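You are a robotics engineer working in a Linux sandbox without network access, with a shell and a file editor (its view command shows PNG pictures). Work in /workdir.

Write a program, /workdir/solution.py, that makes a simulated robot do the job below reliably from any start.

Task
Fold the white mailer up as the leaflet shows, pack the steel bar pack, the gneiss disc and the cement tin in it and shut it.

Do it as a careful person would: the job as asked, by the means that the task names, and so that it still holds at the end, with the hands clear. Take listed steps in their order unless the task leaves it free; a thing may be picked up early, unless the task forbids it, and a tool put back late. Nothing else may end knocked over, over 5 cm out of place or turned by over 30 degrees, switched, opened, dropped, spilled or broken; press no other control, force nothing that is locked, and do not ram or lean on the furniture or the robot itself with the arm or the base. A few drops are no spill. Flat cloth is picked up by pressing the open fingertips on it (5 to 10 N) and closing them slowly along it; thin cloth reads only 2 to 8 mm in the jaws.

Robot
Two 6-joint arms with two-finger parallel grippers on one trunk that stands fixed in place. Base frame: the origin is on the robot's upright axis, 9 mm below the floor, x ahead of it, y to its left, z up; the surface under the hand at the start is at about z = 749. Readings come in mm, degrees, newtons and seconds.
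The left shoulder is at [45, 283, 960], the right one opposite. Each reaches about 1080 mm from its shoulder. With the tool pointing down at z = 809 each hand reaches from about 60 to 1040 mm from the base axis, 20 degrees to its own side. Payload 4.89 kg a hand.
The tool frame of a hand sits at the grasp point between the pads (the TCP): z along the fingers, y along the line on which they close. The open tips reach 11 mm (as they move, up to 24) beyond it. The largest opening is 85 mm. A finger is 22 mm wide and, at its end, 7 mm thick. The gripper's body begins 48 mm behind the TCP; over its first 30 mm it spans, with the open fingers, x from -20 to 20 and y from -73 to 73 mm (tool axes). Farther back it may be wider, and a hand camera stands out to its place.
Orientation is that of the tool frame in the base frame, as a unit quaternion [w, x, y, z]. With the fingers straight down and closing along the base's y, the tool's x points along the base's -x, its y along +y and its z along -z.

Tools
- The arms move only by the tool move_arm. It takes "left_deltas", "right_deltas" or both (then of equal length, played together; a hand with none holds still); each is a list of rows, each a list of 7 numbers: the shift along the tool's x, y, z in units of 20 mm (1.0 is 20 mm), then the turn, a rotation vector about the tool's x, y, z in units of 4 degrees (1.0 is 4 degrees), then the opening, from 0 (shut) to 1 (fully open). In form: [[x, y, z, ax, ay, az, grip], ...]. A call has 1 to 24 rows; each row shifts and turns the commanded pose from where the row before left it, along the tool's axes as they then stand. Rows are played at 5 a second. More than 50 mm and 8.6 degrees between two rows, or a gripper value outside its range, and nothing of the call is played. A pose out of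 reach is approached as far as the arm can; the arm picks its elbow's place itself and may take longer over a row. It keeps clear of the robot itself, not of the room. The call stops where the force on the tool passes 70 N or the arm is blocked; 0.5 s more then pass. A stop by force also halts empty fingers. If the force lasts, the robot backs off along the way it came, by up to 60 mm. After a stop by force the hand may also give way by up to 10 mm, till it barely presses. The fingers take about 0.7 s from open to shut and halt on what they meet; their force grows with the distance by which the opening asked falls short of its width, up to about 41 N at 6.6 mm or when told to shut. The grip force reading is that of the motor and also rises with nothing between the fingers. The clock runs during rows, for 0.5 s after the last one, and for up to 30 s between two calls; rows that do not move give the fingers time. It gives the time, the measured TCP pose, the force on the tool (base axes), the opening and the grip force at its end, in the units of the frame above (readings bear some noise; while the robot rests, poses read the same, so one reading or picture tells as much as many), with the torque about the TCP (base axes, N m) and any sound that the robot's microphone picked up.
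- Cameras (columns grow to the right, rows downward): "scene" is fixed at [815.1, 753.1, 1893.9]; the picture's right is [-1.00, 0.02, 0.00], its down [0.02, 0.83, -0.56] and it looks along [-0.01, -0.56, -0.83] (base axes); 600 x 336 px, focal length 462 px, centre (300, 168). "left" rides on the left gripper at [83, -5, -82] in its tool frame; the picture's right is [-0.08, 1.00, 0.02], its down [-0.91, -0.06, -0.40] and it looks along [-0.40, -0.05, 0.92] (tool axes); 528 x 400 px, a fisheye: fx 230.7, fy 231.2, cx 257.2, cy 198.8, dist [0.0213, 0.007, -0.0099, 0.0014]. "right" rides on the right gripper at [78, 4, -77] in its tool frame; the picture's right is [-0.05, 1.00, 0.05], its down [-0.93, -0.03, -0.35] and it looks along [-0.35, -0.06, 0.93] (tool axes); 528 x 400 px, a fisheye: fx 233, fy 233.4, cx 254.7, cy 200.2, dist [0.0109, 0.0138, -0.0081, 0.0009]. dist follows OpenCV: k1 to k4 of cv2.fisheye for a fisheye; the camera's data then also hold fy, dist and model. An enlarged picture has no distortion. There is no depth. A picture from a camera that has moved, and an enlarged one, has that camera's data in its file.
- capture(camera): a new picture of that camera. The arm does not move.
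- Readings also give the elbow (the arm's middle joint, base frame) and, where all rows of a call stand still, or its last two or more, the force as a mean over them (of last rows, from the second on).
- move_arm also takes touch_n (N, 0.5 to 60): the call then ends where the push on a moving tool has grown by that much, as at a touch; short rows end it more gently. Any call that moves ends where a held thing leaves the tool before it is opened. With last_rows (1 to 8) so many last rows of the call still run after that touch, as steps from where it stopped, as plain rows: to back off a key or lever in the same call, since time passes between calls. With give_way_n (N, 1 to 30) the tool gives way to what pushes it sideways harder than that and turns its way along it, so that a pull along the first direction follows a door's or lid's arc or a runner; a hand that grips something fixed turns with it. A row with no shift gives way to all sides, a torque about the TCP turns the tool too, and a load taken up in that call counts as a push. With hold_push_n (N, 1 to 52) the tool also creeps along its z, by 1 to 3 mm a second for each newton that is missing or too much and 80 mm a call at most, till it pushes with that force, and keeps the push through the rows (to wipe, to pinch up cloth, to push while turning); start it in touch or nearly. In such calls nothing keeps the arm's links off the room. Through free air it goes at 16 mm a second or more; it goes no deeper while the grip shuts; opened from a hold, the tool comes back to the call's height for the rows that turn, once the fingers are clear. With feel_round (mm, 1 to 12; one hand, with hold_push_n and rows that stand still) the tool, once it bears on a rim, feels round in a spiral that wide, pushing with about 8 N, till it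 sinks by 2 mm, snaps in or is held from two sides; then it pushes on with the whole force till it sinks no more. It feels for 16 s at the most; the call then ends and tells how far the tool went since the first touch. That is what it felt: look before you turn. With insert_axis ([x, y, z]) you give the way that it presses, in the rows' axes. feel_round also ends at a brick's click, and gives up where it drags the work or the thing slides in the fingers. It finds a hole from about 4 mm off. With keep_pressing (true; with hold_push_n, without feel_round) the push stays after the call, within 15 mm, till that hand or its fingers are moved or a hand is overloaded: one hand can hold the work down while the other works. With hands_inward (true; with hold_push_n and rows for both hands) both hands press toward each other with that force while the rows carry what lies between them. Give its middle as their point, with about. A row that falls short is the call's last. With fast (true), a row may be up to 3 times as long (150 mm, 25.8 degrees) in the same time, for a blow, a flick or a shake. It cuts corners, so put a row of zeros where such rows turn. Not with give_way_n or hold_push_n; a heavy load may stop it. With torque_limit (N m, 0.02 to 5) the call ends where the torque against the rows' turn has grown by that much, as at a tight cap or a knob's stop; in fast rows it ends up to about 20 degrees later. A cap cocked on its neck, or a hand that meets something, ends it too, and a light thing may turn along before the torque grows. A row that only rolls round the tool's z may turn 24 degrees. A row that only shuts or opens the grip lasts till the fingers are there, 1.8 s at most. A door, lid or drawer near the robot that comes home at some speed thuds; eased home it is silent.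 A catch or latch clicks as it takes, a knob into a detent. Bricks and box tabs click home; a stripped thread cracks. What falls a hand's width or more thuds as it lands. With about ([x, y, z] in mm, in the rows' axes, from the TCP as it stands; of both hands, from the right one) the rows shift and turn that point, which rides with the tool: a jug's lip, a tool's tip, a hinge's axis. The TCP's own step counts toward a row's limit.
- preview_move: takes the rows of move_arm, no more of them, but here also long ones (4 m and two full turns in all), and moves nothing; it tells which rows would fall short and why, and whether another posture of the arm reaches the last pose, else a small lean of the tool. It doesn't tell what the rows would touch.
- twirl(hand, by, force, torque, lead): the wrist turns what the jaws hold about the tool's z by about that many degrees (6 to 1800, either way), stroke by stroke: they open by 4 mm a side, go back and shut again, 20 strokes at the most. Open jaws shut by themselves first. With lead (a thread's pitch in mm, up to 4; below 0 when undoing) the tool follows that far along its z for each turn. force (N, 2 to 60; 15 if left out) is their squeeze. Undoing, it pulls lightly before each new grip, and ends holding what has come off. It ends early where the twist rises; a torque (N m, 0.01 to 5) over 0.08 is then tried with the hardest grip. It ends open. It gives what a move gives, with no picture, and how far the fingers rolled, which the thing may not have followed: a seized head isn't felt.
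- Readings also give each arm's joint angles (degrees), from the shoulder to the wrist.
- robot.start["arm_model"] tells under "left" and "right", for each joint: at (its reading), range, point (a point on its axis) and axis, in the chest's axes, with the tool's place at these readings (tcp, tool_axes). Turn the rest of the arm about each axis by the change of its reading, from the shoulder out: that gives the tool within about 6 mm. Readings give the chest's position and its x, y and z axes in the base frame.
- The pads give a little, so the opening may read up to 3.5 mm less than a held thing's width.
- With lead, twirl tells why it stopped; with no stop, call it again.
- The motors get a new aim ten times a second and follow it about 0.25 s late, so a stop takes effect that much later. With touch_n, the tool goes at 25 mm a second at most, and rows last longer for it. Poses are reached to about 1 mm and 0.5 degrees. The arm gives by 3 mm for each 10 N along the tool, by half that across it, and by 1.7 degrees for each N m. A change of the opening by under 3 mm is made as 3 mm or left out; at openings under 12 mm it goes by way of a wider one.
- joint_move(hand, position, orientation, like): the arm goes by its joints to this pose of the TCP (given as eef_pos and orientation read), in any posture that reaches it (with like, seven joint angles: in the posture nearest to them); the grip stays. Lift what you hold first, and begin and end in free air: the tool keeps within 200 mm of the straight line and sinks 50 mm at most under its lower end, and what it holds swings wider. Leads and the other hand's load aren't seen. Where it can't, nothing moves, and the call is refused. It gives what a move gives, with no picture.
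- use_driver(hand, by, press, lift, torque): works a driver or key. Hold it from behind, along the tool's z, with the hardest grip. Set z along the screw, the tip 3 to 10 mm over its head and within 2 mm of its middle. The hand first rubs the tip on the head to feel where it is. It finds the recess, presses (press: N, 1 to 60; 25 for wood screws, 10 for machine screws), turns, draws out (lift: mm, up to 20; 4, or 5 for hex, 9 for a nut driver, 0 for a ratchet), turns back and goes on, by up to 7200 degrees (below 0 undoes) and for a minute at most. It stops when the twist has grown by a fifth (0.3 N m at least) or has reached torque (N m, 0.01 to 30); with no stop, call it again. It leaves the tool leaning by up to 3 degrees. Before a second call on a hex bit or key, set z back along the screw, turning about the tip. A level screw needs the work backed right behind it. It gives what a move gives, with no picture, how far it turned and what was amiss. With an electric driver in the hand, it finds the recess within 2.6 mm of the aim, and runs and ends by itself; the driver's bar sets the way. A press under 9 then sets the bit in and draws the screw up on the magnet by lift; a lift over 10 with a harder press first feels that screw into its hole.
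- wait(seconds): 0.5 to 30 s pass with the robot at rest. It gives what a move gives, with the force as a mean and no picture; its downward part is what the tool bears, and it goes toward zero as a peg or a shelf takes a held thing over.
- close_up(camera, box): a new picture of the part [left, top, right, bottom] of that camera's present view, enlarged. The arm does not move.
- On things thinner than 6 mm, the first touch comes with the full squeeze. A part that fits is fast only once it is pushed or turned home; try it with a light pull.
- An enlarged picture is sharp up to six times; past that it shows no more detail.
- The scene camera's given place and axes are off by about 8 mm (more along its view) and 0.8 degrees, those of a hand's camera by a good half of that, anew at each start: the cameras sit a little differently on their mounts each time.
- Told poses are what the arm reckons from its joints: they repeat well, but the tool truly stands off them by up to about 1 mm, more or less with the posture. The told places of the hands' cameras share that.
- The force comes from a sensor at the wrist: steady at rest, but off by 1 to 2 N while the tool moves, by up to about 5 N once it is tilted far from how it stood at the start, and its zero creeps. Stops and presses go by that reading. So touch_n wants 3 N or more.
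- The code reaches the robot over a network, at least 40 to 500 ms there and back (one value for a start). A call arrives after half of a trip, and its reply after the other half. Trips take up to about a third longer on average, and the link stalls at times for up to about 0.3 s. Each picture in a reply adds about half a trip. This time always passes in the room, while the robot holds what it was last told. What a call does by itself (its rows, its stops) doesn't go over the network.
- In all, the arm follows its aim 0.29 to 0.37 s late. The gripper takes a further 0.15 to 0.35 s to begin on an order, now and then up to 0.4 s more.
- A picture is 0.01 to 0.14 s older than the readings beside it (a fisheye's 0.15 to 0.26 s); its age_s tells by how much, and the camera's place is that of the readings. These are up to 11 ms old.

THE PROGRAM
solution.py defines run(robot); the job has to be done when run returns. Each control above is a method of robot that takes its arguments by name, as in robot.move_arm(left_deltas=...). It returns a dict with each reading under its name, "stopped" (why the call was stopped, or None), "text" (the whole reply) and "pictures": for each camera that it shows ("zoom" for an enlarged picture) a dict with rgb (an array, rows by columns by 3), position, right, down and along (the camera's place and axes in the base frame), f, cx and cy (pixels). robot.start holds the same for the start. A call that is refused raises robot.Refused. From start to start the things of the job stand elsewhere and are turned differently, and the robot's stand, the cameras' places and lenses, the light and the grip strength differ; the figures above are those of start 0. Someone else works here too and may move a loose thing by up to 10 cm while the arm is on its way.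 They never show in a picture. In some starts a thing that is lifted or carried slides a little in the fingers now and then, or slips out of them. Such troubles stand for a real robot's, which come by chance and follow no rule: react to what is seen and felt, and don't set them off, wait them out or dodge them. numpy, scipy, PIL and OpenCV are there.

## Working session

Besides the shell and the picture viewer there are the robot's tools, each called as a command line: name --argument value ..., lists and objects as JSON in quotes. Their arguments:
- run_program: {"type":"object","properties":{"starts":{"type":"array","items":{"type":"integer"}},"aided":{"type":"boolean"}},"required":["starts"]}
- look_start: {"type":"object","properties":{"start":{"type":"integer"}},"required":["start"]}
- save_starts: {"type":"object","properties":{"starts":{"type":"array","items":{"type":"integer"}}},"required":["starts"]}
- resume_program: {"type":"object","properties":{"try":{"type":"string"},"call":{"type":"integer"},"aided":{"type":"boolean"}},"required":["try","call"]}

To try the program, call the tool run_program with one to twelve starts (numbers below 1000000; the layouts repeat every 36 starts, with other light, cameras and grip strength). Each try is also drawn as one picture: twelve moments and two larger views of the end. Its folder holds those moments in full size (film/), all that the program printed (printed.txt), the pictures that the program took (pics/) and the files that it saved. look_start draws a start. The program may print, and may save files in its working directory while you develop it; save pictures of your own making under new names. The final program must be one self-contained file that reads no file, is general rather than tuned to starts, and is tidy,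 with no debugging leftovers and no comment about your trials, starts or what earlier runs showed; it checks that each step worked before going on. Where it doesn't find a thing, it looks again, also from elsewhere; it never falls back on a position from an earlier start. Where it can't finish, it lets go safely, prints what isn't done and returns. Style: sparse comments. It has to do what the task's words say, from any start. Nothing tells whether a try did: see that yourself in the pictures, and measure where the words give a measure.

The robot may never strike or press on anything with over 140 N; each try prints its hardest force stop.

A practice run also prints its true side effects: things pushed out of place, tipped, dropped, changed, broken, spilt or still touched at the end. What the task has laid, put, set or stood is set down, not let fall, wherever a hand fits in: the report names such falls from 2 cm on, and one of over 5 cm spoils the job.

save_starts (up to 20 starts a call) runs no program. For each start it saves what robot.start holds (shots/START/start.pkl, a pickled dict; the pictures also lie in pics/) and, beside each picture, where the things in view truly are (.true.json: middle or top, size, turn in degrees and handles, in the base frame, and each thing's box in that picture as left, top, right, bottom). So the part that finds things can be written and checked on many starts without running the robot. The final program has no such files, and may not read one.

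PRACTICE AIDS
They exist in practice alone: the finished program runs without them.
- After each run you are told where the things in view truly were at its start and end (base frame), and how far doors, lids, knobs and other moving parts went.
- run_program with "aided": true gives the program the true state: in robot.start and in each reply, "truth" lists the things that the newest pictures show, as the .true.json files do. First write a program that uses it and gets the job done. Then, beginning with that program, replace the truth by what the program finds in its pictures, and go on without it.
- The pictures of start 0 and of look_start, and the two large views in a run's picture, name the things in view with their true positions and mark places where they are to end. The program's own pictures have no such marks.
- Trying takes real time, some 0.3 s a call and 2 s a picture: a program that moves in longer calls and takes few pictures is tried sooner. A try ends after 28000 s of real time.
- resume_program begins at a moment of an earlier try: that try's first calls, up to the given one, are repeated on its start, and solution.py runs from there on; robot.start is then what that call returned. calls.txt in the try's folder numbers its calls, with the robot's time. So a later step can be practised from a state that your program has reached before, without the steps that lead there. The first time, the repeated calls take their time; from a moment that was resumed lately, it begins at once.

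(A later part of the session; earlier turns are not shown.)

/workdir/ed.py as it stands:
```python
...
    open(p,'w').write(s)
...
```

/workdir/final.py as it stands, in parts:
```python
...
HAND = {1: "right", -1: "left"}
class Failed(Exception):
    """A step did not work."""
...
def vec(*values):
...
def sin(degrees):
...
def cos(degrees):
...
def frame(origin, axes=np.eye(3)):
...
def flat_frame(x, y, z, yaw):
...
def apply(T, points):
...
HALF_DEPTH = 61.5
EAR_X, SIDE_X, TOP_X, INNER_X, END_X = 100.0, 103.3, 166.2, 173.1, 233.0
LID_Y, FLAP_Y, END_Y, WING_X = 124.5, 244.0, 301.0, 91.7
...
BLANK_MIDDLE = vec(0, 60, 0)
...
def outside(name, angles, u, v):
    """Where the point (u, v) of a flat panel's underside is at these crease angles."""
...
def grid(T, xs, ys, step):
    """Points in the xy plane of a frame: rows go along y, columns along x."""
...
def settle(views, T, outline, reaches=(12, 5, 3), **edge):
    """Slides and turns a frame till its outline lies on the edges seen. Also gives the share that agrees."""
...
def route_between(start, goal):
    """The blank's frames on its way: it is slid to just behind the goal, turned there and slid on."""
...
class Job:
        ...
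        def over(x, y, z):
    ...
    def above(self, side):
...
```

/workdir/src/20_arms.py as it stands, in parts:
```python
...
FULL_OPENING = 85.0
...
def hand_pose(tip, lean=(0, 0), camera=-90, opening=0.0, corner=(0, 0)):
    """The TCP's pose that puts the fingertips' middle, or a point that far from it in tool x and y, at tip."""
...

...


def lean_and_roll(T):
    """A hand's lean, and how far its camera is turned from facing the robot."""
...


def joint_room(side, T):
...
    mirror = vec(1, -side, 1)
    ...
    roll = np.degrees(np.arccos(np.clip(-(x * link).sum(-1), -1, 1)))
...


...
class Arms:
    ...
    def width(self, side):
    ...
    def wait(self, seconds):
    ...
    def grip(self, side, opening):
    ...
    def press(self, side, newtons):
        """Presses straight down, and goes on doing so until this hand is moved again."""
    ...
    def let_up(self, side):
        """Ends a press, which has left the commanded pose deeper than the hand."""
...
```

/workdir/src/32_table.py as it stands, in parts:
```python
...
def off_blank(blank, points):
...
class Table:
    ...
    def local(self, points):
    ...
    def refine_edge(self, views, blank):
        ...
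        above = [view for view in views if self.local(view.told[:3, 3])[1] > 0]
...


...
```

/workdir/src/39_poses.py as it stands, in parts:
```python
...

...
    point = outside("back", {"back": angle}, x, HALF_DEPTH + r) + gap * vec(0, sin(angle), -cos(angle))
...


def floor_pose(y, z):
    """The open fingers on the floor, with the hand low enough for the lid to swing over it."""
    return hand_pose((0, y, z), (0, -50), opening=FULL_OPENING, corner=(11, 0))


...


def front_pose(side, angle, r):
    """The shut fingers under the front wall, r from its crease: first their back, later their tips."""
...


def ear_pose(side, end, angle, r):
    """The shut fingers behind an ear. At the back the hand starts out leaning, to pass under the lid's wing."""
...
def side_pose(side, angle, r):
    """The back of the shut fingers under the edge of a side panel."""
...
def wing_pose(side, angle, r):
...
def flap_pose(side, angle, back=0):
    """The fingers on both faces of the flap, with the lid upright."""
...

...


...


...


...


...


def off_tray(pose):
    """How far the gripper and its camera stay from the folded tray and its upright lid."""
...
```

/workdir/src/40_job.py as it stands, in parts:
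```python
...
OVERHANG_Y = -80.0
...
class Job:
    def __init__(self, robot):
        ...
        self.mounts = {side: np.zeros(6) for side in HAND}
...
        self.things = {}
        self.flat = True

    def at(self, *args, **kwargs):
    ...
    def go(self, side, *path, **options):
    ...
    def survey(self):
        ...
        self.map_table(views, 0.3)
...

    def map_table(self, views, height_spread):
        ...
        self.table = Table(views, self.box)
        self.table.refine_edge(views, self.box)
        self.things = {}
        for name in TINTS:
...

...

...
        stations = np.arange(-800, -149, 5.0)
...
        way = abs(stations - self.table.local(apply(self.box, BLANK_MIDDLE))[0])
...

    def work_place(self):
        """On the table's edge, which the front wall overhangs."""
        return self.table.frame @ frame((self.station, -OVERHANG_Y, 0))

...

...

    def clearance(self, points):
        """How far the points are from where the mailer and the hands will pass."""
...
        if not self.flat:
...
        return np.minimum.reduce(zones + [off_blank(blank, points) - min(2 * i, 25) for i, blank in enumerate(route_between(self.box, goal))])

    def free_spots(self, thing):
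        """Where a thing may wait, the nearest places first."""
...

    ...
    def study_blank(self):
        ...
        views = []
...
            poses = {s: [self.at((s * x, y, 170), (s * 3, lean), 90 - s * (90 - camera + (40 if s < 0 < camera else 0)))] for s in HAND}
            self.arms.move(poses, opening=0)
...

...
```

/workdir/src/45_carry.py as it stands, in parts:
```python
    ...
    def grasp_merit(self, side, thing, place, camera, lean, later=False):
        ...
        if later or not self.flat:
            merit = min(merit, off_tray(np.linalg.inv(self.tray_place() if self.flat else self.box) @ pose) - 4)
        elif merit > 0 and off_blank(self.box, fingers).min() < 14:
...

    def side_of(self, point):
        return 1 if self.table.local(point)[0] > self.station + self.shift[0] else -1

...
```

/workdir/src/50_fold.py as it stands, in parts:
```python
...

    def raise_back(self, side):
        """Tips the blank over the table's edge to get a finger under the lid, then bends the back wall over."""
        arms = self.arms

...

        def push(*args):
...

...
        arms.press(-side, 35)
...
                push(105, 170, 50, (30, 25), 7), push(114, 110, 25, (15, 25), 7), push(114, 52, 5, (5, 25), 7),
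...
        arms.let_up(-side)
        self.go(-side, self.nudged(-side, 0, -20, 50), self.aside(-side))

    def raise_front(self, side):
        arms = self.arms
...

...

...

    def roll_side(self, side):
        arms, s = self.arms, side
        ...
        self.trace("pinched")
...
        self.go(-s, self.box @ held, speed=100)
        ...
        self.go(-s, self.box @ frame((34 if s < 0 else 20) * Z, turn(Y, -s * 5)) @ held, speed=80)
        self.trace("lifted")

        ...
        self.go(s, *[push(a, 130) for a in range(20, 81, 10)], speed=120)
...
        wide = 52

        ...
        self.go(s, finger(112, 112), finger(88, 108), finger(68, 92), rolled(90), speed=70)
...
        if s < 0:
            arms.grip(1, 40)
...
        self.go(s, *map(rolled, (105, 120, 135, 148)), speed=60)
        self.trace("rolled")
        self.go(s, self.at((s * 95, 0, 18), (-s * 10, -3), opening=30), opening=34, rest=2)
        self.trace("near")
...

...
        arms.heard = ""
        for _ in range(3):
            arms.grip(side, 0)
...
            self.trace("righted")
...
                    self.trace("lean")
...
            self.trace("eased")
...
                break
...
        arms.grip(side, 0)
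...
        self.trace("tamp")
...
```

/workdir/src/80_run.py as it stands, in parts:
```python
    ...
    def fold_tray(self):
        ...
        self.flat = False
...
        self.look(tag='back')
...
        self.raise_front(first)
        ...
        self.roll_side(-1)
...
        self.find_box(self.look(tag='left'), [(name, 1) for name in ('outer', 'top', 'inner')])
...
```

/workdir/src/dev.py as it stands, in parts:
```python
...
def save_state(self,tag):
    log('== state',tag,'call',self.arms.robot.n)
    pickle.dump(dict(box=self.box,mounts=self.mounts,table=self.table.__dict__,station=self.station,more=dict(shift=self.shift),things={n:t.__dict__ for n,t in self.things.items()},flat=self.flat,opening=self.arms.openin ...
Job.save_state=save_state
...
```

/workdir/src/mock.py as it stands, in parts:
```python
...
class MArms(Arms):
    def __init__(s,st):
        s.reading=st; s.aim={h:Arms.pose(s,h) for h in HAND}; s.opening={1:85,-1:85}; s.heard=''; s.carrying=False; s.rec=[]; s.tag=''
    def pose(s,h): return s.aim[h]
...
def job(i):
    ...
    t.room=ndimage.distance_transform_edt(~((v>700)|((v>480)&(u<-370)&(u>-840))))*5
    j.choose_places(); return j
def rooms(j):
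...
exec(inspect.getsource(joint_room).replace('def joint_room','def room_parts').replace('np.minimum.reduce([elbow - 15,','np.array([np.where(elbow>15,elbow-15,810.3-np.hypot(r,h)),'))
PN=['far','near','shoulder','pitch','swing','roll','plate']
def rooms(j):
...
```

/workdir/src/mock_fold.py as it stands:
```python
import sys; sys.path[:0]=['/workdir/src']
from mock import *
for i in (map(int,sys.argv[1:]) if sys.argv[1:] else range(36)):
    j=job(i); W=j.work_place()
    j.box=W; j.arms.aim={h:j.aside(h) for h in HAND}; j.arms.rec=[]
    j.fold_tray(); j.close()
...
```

```bash
cd /workdir
python3 - <<'EOF'
def sub(p,*pairs):
    p='/workdir/src/'+p; s=open(p).read()
    for a,b in pairs:
        assert s.count(a)==1,(p,a,s.count(a)); s=s.replace(a,b)
    open(p,'w').write(s)
def between(p,a,b,new):
    p='/workdir/src/'+p; s=open(p).read(); i=s.index(a); j=s.index(b,i) if b else len(s); open(p,'w').write(s[:i]+new+s[j:])
import inspect
open('/workdir/ed.py','w').write('''def sub(p,*pairs):
    p='/workdir/src/'+p; s=open(p).read()
    for a,b in pairs:
        assert s.count(a)==1,(p,a,s.count(a)); s=s.replace(a,b)
    open(p,'w').write(s)
def between(p,a,b,new):
    p='/workdir/src/'+p; s=open(p).read(); i=s.index(a); j=s.index(b,i) if b else len(s); open(p,'w').write(s[:i]+new+s[j:])
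''')
sub('20_arms.py',('''    """How many degrees the arm keeps from its joint limits and singular postures at the poses T."""''',
'''    """How many degrees the arm keeps from its joint limits, singular postures and its mounting plate at the poses T."""'''),
('''    return np.minimum.reduce([elbow - 15, 160 - elbow, 112 - shoulder, 273 - pitch, swing - 10, 175 - roll])''',
'''    plate = np.linalg.norm(np.maximum((end - 20 * link)[..., ::2] - (115, -163), 0), axis=-1) - 50
    return np.minimum.reduce([elbow - 15, 160 - elbow, 112 - shoulder, 273 - pitch, swing - 10, 175 - roll, plate / 2])'''),
('''def lean_and_roll(T):''','''def mirrored(side, pose):
    """A pose of the right hand in the box frame, or its mirror image for the left hand."""
    return np.diag([side, 1, 1, 1]) @ pose @ np.diag([1, side, 1, 1])


def lean_and_roll(T):'''))
between('39_poses.py','def back_pose','def front_pose','''def back_pose(side, angle, r, x, lean, gap):
    """The shut fingers, a gap under the back wall and lid at r from the wall's crease."""
    point = outside("back", {"back": angle}, x, HALF_DEPTH + r) + gap * vec(0, sin(angle), -cos(angle))
    return mirrored(side, hand_pose(point, lean, np.interp(angle, (20, 80), (25, 0))))


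def floor_pose(y, z):
    """The open fingers on the floor, with the hand low enough for the lid to swing over it."""
    return hand_pose((0, y, z), (0, -50), opening=FULL_OPENING, corner=(11, 0))


def prop_pose(angle):
    """The right hand's shut fingers behind the top of the flap, with the back wall at that angle."""
    return hand_pose(outside("back", {"back": angle}, 50, END_Y - 18), (25, 0.6 * (90 - angle)), 0, corner=(0, 13))


''')
between('39_poses.py','def working_room','def off_tray','''def least_room(places, poses):
    return np.min([joint_room(side, places @ pose) for side, pose in poses], axis=0)


def back_room(side, places):
    """The joints' room, with the box frame at these places, if this hand raises the back wall."""
    return least_room(places, [(side, back_pose(side, 114, 52, 0, (0, 30), 7)), (side, back_pose(side, 12, 225, 68, (42, 20), 25)),
                               (-side, floor_pose(-56, 55)), (-side, floor_pose(-36, 3))])


def front_room(side, places):
    return joint_room(side, places @ front_pose(side, 0, 72))


def blank_room(places):
    """The joints' least room while the walls and ears are folded."""
    ears = [(s, ear_pose(s, *pose)) for s in HAND for pose in ((1, -28, 88), (-1, -28, 88), (1, 0, 105))]
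    return np.min([least_room(places, ears)] + [np.maximum(room(1, places), room(-1, places)) for room in (back_room, front_room)], axis=0)


def tray_room(places):
    """The joints' least room from the side walls on."""
    return least_room(places, [(1, flap_pose(1, 88)), (1, prop_pose(60))] + [
        (s, pose) for s in HAND for pose in (side_pose(s, 14, 150), wing_pose(s, -14, 85), flap_pose(s, 0, 55), flap_pose(s, 0))])


''')
between('40_job.py','    def choose_station','    def free_spots','''    def choose_places(self):
        """Picks near places for the two stages of the work where the arms have good room."""
        stations = np.arange(-800, -149, 5.0)
        room = blank_room(np.array([self.table.frame @ frame((u, -OVERHANG_Y, 0)) for u in stations]))
        way = abs(stations - self.table.local(apply(self.box, BLANK_MIDDLE))[0])
        self.station = stations[np.argmax(np.minimum(ndimage.minimum_filter1d(room, 9), 15) - way / 500)]
        shifts = grid(np.eye(4), (-100, min(101, -170 - self.station)), (0, 121), 10).reshape(-1, 3)
        room = tray_room(np.array([self.work_place() @ frame(shift) for shift in shifts]))
        self.shift = shifts[np.argmax(np.minimum(room, 15) - np.linalg.norm(shifts, axis=1) / 50)]

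    def work_place(self):
        """On the table's edge, which the front wall overhangs."""
        return self.table.frame @ frame((self.station, -OVERHANG_Y, 0))

    def tray_place(self):
        return self.work_place() @ frame(self.shift)

    def hand_for(self, room, preferred):
        return max(HAND, key=lambda side: min(room(side, self.work_place()), 12) + (side == preferred))

    def clearance(self, points):
        """How far the points are from where the mailer and the hands will pass."""
        x, y, _ = np.moveaxis(apply(np.linalg.inv(self.tray_place()), points), -1, 0)
        around_tray = np.maximum(abs(x) - 180, y - 240)
        if not self.flat:
            return around_tray
        zones, goal = [around_tray, np.maximum(abs(x) - 300, y - 100)], self.work_place()
        x, y, _ = np.moveaxis(apply(np.linalg.inv(goal), points) * (self.hand_for(back_room, 1), 1, 1), -1, 0)
        zones += [np.maximum(abs(x) - 280, y - 170), np.maximum(abs(x - 60) - 240, y - np.where(x > 60, 390, 340))]
        return np.minimum.reduce(zones + [off_blank(blank, points) - min(2 * i, 25) for i, blank in enumerate(route_between(self.box, goal))])

''')
sub('40_job.py',("        self.station = self.choose_station()\n","        self.choose_places()\n"),
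("self.box, self.table, self.station, self.things = None, None, None, {}","self.box = self.table = self.station = self.shift = None\n        self.things = {}"),
("for x, y, camera in ((150, 130, 35), (170, 110, -90)):\n            poses = {s: [self.at((s * x, y, 170), (s * 3, -16),","for x, y, lean, camera in ((150, 130, -16, 35), (170, 50, -6, -90)):\n            poses = {s: [self.at((s * x, y, 170), (s * 3, lean),"),
('''        if self.table.refine_edge(views, self.box) < 0.3:
            raise Failed("the table's edge was not found")
''','''        self.table.refine_edge(views, self.box)
'''))
sub('32_table.py',('''        self.frame, agreed = settle(above, self.frame, edge, (25, 10, 5), feature=greenness, least=0.02)
        return agreed
''','''        found, agreed = settle(above, self.frame, edge, (25, 10, 5), feature=greenness, least=0.02)
        log("   edge agreed", round(agreed, 2))
        if agreed > 0.5:
            self.frame = found @ frame(-self.local(found[:3, 3])[0] * X)
'''))
sub('45_carry.py',("self.work_place() if self.flat else self.box","self.tray_place() if self.flat else self.box"),
("self.table.local(point)[0] > self.station else","self.table.local(point)[0] > self.station + self.shift[0] else"))
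between('50_fold.py','    def raise_back','    def raise_front','''    def raise_back(self, side):
        """Tips the blank over the table's edge to get a finger under the lid, then bends the back wall over."""
        arms = self.arms

        def finger(*args):
            return self.box @ mirrored(side, hand_pose(*args))

        def push(*args):
            return self.box @ back_pose(side, *args)

        def presser(y, z):
            return self.at((0, y, z), opening=FULL_OPENING, corner=(-11, 0))
        self.go(-side, presser(-110, 90), presser(-110, 15), opening=FULL_OPENING)
        self.go(side, finger((140, 280, 110), (30, 10), 10), finger((110, 285, 24), (42, 20), 25), opening=0)
        self.go(-side, presser(-110, -8), speed=25)
        self.trace("tipped")
        self.go(side, finger((68, 264, 24), (42, 20), 25), speed=100)
        self.go(-side, presser(-108, 30), self.box @ floor_pose(-36, 40), self.box @ floor_pose(-36, 6), speed=70)
        arms.press(-side, 35)
        self.trace("pressed")
        self.go(side, *[push(a, 203 - a / 6, 68, (42, 20), 30 - a / 4) for a in range(20, 100, 10)],
                push(105, 170, 50, (30, 25), 7), push(114, 110, 25, (15, 25), 7), push(114, 52, 5, (5, 25), 7),
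                push(128, 52, 0, (0, 18), 6), push(142, 50, 0, (0, 10), 3), push(152, 48, 0, (0, 5), 3), speed=130)
        arms.wait(7)
        self.trace("held")
        self.go(side, push(120, 52, 0, (0, 25), 7), finger((10, 100, 70), (5, 32), 0), finger((90, 160, 110), (15, 22), 0),
                finger((240, 150, 170), (15, 10), -45), self.aside(side))
        self.trace("back done")
        arms.let_up(-side)
        self.go(-side, self.nudged(-side, 0, -20, 50), self.aside(-side))

''')
sub('50_fold.py',("def roll_side(self, side, shift=0):","def roll_side(self, side):"),("self.box = self.box @ frame(shift * Y)","self.box = self.tray_place()"),
('self.trace("lifted",1)','self.trace("lifted")'),('self.trace("raised",1)','self.trace("raised")'),('self.trace("level",1)','self.trace("level")'))
between('50_fold.py','            self.go(1, self.nudged(1, 30, 0, 70), self.at((205','        self.go(s, *map(rolled','''            self.go(1, self.nudged(1, 30, 0, 70), self.at((90, -30, 250), (25, 0), 0), frame(45 * Z) @ self.box @ prop_pose(85),
                    frame(60 * Z) @ self.box @ prop_pose(60), self.box @ prop_pose(60))
            self.go(1, *[self.box @ prop_pose(a) for a in (68, 76, 84, 91)], opening=0, speed=80)
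            self.trace("upright")
''')
between('50_fold.py','        self.go(s, self.at((s * 95, 0, 18)',None,'''        self.go(s, self.at((s * 95, 0, 18), (-s * 10, -3), opening=30), opening=34, rest=2)
        self.trace("near")
        self.latch(s)

    def latch(self, side):
        """Squeezes the doubled wall and rocks the hand inward, which drags the inner wall's tabs down into their slots."""
        arms, upright = self.arms, self.at((side * 100, 0, 20), (0, -3), opening=10)
        arms.heard = ""
        for _ in range(3):
            arms.grip(side, 0)
            self.go(side, upright, speed=5)
            self.trace("righted")
            for lean in (8, 11, 14, 17, 20):
                if arms.heard.count("click") < 2:
                    pad_top = self.at((side * 104, 0, 58), (-side * lean, -3), opening=10, corner=(0, -side * (5 + 18 * sin(lean))))
                    self.go(side, pad_top @ frame(37 * Z), speed=10)
                    self.trace("lean")
            arms.grip(side, arms.width(side) + 5)
            self.go(side, upright, speed=20)
            self.trace("eased")
            if arms.heard.count("click") >= 2:
                break
        arms.grip(side, 60)
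        self.go(side, self.at((side * 100, 0, 85), (0, -3)))
        arms.grip(side, 0)
        self.go(side, self.at((side * 99, 0, 56), (0, -3)), speed=50)
        self.trace("tamp")
        self.go(side, self.at((side * 100, 0, 100), (0, -3)), self.aside(side))
''')
sub('80_run.py',("self.raise_back()","self.raise_back(self.hand_for(back_room, 1))"),
("first = -1 if joint_room(-1, self.box @ front_pose(-1, 0, 72)) > 4 else 1","first = self.hand_for(front_room, -1)"),
("self.go(1, self.at((130, 130, 135), (45, 0), 0), self.at((195, 130, 140), (30, 0), 0), self.at((205, 20, 150), (25, 0), 0), self.aside(1))",
 "self.go(1, self.box @ prop_pose(80), frame(45 * Z) @ self.box @ prop_pose(80), self.above(1), self.aside(1))"))
sub('mock.py',("j.station=j.choose_station()","j.choose_places()"),("s.heard='click'","s.heard=''"),("'swing','roll']","'swing','roll','plate']"))
sub('dev.py',("station=self.station,","station=self.station,more=dict(shift=self.shift),"))
open('/workdir/src/mock_fold.py','w').write('''import sys; sys.path[:0]=['/workdir/src']
from mock import *
for i in (map(int,sys.argv[1:]) if sys.argv[1:] else range(36)):
    j=job(i); W=j.work_place()
    j.box=W; j.arms.aim={h:j.aside(h) for h in HAND}; j.arms.rec=[]
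    j.fold_tray(); j.close()
    print('%2d'%i,'yaw %.0f u %.0f'%(xyyaw(W)[3],j.station),j.shift[:2],'%.0f %.0f'%(blank_room(W),tray_room(j.box)),j.hand_for(back_room,1),j.hand_for(front_room,-1),bad(j,4)[:330],plate(j),stand(j),armarm(j))
''')
EOF
./build.sh && python3 src/mock_fold.py 2>&1 | cut -c1-330
```

```text
 0 yaw -133 u -565 [0. 0.] 22 17 1 -1    
 1 yaw -135 u -605 [30. 40.] 22 15 1 -1    
 2 yaw -98 u -565 [60.  0.] 23 16 -1 1    raise_bac:1192/w3-upper -60 raise_bac:1193/w3-upper -56 raise_bac:1196/w2-upper -45 raise_bac:1196/w1-upper -44 raise_bac:1208/w2-upper -33 raise_bac:1195/w3-upper -25 raise_bac:1208/w1-upper -25 raise_fro:1216/w1-upper -8 raise_bac:1207/w1-upper -7 raise_bac:1195/w1-upper -6 raise_bac:1
 3 yaw -133 u -585 [0. 0.] 21 17 1 -1    
 4 yaw -124 u -580 [0. 0.] 25 22 1 -1    
 5 yaw -128 u -490 [0. 0.] 21 16 1 -1    
 6 yaw -136 u -525 [ 0. 30.] 22 15 1 -1    
 7 yaw -97 u -510 [70. 10.] 22 16 -1 1    raise_bac:1192/w3-upper -51 raise_bac:1208/w2-upper -49 raise_bac:1196/w1-upper -48 raise_bac:1193/w3-upper -47 raise_bac:1208/w1-upper -40 raise_bac:1196/w2-upper -36 raise_bac:1207/w1-upper -22 raise_fro:1216/w1-upper -22 raise_fro:1216/w2-upper -21 raise_bac:1195/w1-upper -19 raise_ba
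 8 yaw -138 u -515 [60. 60.] 22 14 1 -1    
 9 yaw -123 u -530 [0. 0.] 21 22 1 -1    
10 yaw -121 u -530 [0. 0.] 17 22 1 -1    
11 yaw -127 u -565 [0. 0.] 25 19 1 -1    
12 yaw -140 u -475 [-20.   0.] 16 13 1 -1    
13 yaw -127 u -555 [0. 0.] 28 21 1 -1    
14 yaw -144 u -470 [-10.   0.] 6 1 1 -1 roll_side:1264r/near 3   
15 yaw -103 u -440 [0. 0.] 18 27 -1 1    raise_bac:1196/w3-upper -45 raise_bac:1192/w3-upper -27 raise_bac:1193/w3-upper -26 raise_bac:1195/w3-upper -10 raise_bac:1197/w3-upper 17
16 yaw -126 u -595 [0. 0.] 24 20 1 -1    
17 yaw -132 u -560 [0. 0.] 24 17 1 -1    
18 yaw -122 u -510 [0. 0.] 17 20 1 -1    
19 yaw -128 u -580 [0. 0.] 26 19 1 -1    
20 yaw -139 u -550 [ 90. 100.] 26 14 1 -1    
21 yaw -124 u -505 [0. 0.] 18 19 1 -1    
22 yaw -130 u -585 [0. 0.] 25 20 1 -1    
23 yaw -128 u -585 [0. 0.] 30 21 1 -1    
24 yaw -139 u -550 [60. 60.] 22 14 1 -1    
25 yaw -124 u -500 [0. 0.] 19 20 1 -1    
26 yaw -123 u -535 [0. 0.] 21 22 1 -1    
27 yaw -101 u -555 [30. 10.] 22 17 -1 1 shut_lid:1438r/far 3   raise_bac:1192/w3-upper -49 raise_bac:1193/w3-upper -45 raise_bac:1196/w1-upper -42 raise_bac:1208/w2-upper -37 raise_bac:1208/w1-upper -32 raise_bac:1196/w2-upper -31 raise_fro:1216/w1-upper -16 raise_bac:1195/w3-upper -15 raise_bac:1192/w1-upper -10 raise_bac:1195/
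28 yaw -97 u -510 [60. 20.] 21 16 -1 1    raise_bac:1208/w1-upper -61 raise_bac:1208/w2-upper -47 raise_bac:1196/w1-upper -46 raise_bac:1192/w3-upper -41 raise_bac:1196/w2-upper -40 raise_bac:1193/w3-upper -37 raise_bac:1207/w1-upper -33 raise_fro:1216/w2-upper -29 raise_bac:1192/w2-upper -22 raise_fro:1223/w2-upper -15 raise_ba
29 yaw -100 u -470 [50. 50.] 21 16 -1 1    raise_bac:1208/w2-upper -79 raise_fro:1216/w2-upper -54 raise_bac:1196/w1-upper -53 raise_bac:1196/w2-upper -48 raise_bac:1207/w1-upper -47 raise_bac:1192/w1-upper -43 raise_bac:1193/w1-upper -40 raise_fro:1223/w2-upper -37 raise_fro:1216/w1-upper -36 raise_fro:1218/w1-upper -36 raise_f
30 yaw -105 u -330 [0. 0.] 17 20 -1 1    raise_bac:1196/w3-upper -12 raise_bac:1192/w3-upper 12 raise_bac:1193/w3-upper 13 raise_bac:1195/w3-upper 24
31 yaw -121 u -470 [0. 0.] 17 22 1 -1    
32 yaw -128 u -570 [0. 0.] 25 21 1 -1    
33 yaw -140 u -510 [50. 60.] 22 13 1 -1    
34 yaw -136 u -525 [ 0. 10.] 22 15 1 -1    
35 yaw -99 u -505 [40. 20.] 19 15 -1 1    raise_bac:1208/w2-upper -53 raise_bac:1208/w1-upper -46 raise_bac:1196/w1-upper -41 raise_bac:1192/w3-upper -37 raise_bac:1193/w3-upper -32 raise_fro:1216/w2-upper -29 raise_fro:1216/w1-upper -28 raise_bac:1207/w1-upper -22 raise_bac:1192/w1-upper -21 raise_fro:1223/w2-upper -17 raise_ba
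```

```bash
cd /workdir && python3 - <<'EOF'
from ed import *
sub('20_arms.py',('''swing - 10, 175 - roll, plate / 2])''','''swing - 10, 175 - roll,
                              plate / 2, (np.linalg.norm(wrist[..., :2] + (0, 840), axis=-1) - 290) / 3])'''),
('''singular postures and its mounting plate at the poses T."""''','''singular postures, mounting plate and other shoulder."""'''),
('How many degrees the arm keeps from its joint limits,','About how many degrees the arm keeps from its joint limits,'))
between('40_job.py','        shifts = grid(np.eye(4)','    def work_place','''        shifts = np.array([flat_frame(x, y + SIDE_X * sin(yaw), 0, yaw) for x in np.arange(-100, min(101, -170 - self.station), 10)
                           for y in range(0, 121, 10) for yaw in range(0, 26, 5)])
        way = np.linalg.norm(shifts[:, :3, 3], axis=1) + 100 * shifts[:, 1, 0]
        self.shift = shifts[np.argmax(np.minimum(tray_room(self.work_place() @ shifts), 15) - way / 50)]

''')
sub('40_job.py',("self.work_place() @ frame(self.shift)","self.work_place() @ self.shift"))
sub('45_carry.py',("self.table.local(point)[0] > self.station + self.shift[0] else","apply(np.linalg.inv(self.tray_place()), point)[0] > 0 else"))
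sub('mock.py',("'roll','plate']","'roll','plate','other']"))
sub('mock_fold.py',("j.shift[:2]","xyyaw(j.shift)[[0,1,3]]"))
EOF
./build.sh && python3 src/mock_fold.py 2>&1 | cut -c1-230 | grep -v '\[0. 0. 0.\] .. .. 1 -1    $'
```

```text
 1 yaw -135 u -605 [0. 9. 5.] 22 19 1 -1    
 2 yaw -98 u -260 [ 0. 30.  0.] 9 16 -1 1    
 6 yaw -136 u -525 [0. 9. 5.] 22 19 1 -1    
 7 yaw -97 u -205 [-20.  19.   5.] 7 15 -1 1    
 8 yaw -138 u -515 [0. 9. 5.] 22 16 1 -1    
12 yaw -140 u -475 [-20.   9.   5.] 16 16 1 -1    
14 yaw -144 u -470 [-10.  27.  15.] 6 15 1 -1    
15 yaw -103 u -255 [ 0. 20.  0.] 14 17 -1 1    
20 yaw -139 u -550 [ 0. 18. 10.] 26 20 1 -1    
24 yaw -139 u -550 [0. 9. 5.] 22 15 1 -1    
27 yaw -101 u -245 [-10.  60.   0.] 7 15 -1 1    
28 yaw -97 u -215 [-10.  39.   5.] 5 15 -1 1    
29 yaw -100 u -150 [-30.  79.   5.] 2 16 -1 1 fold_ear:1237l/near 2 fold_ear:1238l/near 3 raise_fro:1218r.hand/plate -4 raise_fro:1221r.hand/plate 4 raise_bac:1195r.hand/plate 11  
30 yaw -105 u -225 [ 0. 20.  0.] 14 16 -1 1    
33 yaw -140 u -510 [ 0. 19.  5.] 22 15 1 -1    
34 yaw -136 u -525 [ 0. 10.  0.] 22 15 1 -1    
35 yaw -99 u -195 [-10.  60.   0.] 5 15 -1 1  raise_fro:1218r.hand/plate 16  
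```

```bash
cd /workdir && cat > /tmp/d.py <<'EOF'
import sys; sys.path[:0]=['/workdir/src']
from mock import *
for i in (29,35,28):
    j=job(i)
    for u in range(-330,-149,30):
        W=j.table.frame@frame((u,80,0)); o=[]
        for n,s,p in [('earLb',-1,ear_pose(-1,1,-28,88)),('earLf',-1,ear_pose(-1,-1,-28,88)),('earLf0',-1,ear_pose(-1,-1,-35,50)),('earRf',1,ear_pose(1,-1,-28,88)),('floor',1,floor_pose(-56,55)),('fl15',1,flat_frame(0,-39,0,15)@floor_pose(-20,55)),('front',1,front_pose(1,0,72)),('back',-1,back_pose(-1,12,225,68,(42,20),25))]:
            r=room_parts(s,W@p); o.append('%s %.0f %s'%(n,r.min(),PN[r.argmin()]))
        print(i,u,' | '.join(o),'gap %.0f'%plate_gap(1,W@front_pose(1,-2,68))[0])
EOF
python3 /tmp/d.py
```

```text
29 -330 earLb 35 near | earLf 10 near | earLf0 9 near | earRf 35 near | floor -38 other | fl15 -26 other | front -21 other | back 29 roll gap 26
29 -300 earLb 33 near | earLf 8 near | earLf0 7 near | earRf 30 near | floor -32 other | fl15 -18 other | front -13 other | back 31 roll gap 21
29 -270 earLb 31 near | earLf 6 near | earLf0 6 near | earRf 25 near | floor -25 other | fl15 -10 other | front -5 other | back 33 roll gap 16
29 -240 earLb 29 near | earLf 4 near | earLf0 5 near | earRf 21 near | floor -17 other | fl15 -2 other | front 4 other | back 35 roll gap 11
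29 -210 earLb 28 near | earLf 3 near | earLf0 4 near | earRf 16 near | floor -9 other | fl15 6 other | front 12 other | back 37 roll gap 6
29 -180 earLb 27 near | earLf 2 near | earLf0 4 near | earRf 12 near | floor -1 other | fl15 15 other | front 21 other | back 40 roll gap 1
29 -150 earLb 26 near | earLf 2 near | earLf0 4 near | earRf 8 near | floor 8 other | fl15 24 other | front 30 other | back 42 roll gap -4
35 -330 earLb 35 near | earLf 9 near | earLf0 9 near | earRf 30 near | floor -23 other | fl15 -9 other | front -4 other | back 32 roll gap 45
35 -300 earLb 34 near | earLf 8 near | earLf0 8 near | earRf 25 near | floor -16 other | fl15 -2 other | front 4 other | back 34 roll gap 40
35 -270 earLb 32 near | earLf 6 near | earLf0 7 near | earRf 21 near | floor -9 other | fl15 6 other | front 12 other | back 36 roll gap 35
35 -240 earLb 31 near | earLf 6 near | earLf0 7 near | earRf 16 near | floor -1 other | fl15 15 other | front 20 other | back 39 roll gap 31
35 -210 earLb 30 near | earLf 5 near | earLf0 7 near | earRf 12 near | floor 7 other | fl15 22 plate | front 29 other | back 41 roll gap 26
35 -180 earLb 30 near | earLf 5 near | earLf0 8 near | earRf 8 near | floor 16 other | fl15 21 plate | front 32 near | back 42 swing gap 21
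35 -150 earLb 30 near | earLf 5 near | earLf0 9 near | earRf 4 near | floor 24 other | fl15 21 plate | front 27 near | back 41 swing gap 17
28 -330 earLb 33 near | earLf 8 near | earLf0 8 near | earRf 29 near | floor -19 other | fl15 -5 other | front 1 other | back 34 roll gap 46
28 -300 earLb 32 near | earLf 7 near | earLf0 7 near | earRf 25 near | floor -12 other | fl15 3 other | front 9 other | back 36 roll gap 43
28 -270 earLb 31 near | earLf 6 near | earLf0 7 near | earRf 20 near | floor -4 other | fl15 11 other | front 17 other | back 38 roll gap 39
28 -240 earLb 30 near | earLf 5 near | earLf0 7 near | earRf 16 near | floor 4 other | fl15 20 other | front 26 other | back 40 roll gap 36
28 -210 earLb 29 near | earLf 5 near | earLf0 7 near | earRf 12 near | floor 13 other | fl15 26 plate | front 34 near | back 42 swing gap 32
28 -180 earLb 29 near | earLf 5 near | earLf0 8 near | earRf 8 near | floor 21 other | fl15 25 plate | front 29 near | back 41 swing gap 28
28 -150 earLb 29 near | earLf 6 near | earLf0 9 near | earRf 5 near | floor 30 other | fl15 25 plate | front 25 near | back 40 swing gap 25
```

```bash
cd /workdir && wc -l src/*.py && cat build.sh
```

```text
   127 src/10_geom.py
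   160 src/20_arms.py
   175 src/30_eyes.py
   183 src/32_table.py
    69 src/38_slide.py
    95 src/39_poses.py
   233 src/40_job.py
   135 src/45_carry.py
   142 src/50_fold.py
    63 src/60_pack.py
    90 src/70_lid.py
    52 src/80_run.py
    67 src/clr.py
    83 src/dev.py
    32 src/e1.py
    14 src/exp.py
    12 src/exp_full.py
    64 src/lib0.py
   100 src/mock.py
     7 src/mock_fold.py
     9 src/mock_plan.py
    46 src/off.py
     1 src/state.py
  1959 total
#!/bin/bash
cd /workdir; cat src/[1-9]*.py > final.py; if [ "$1" = final ]; then cp final.py solution.py; else cat final.py src/dev.py src/state.py src/exp.py > solution.py; fi; python3 -m py_compile solution.py
```

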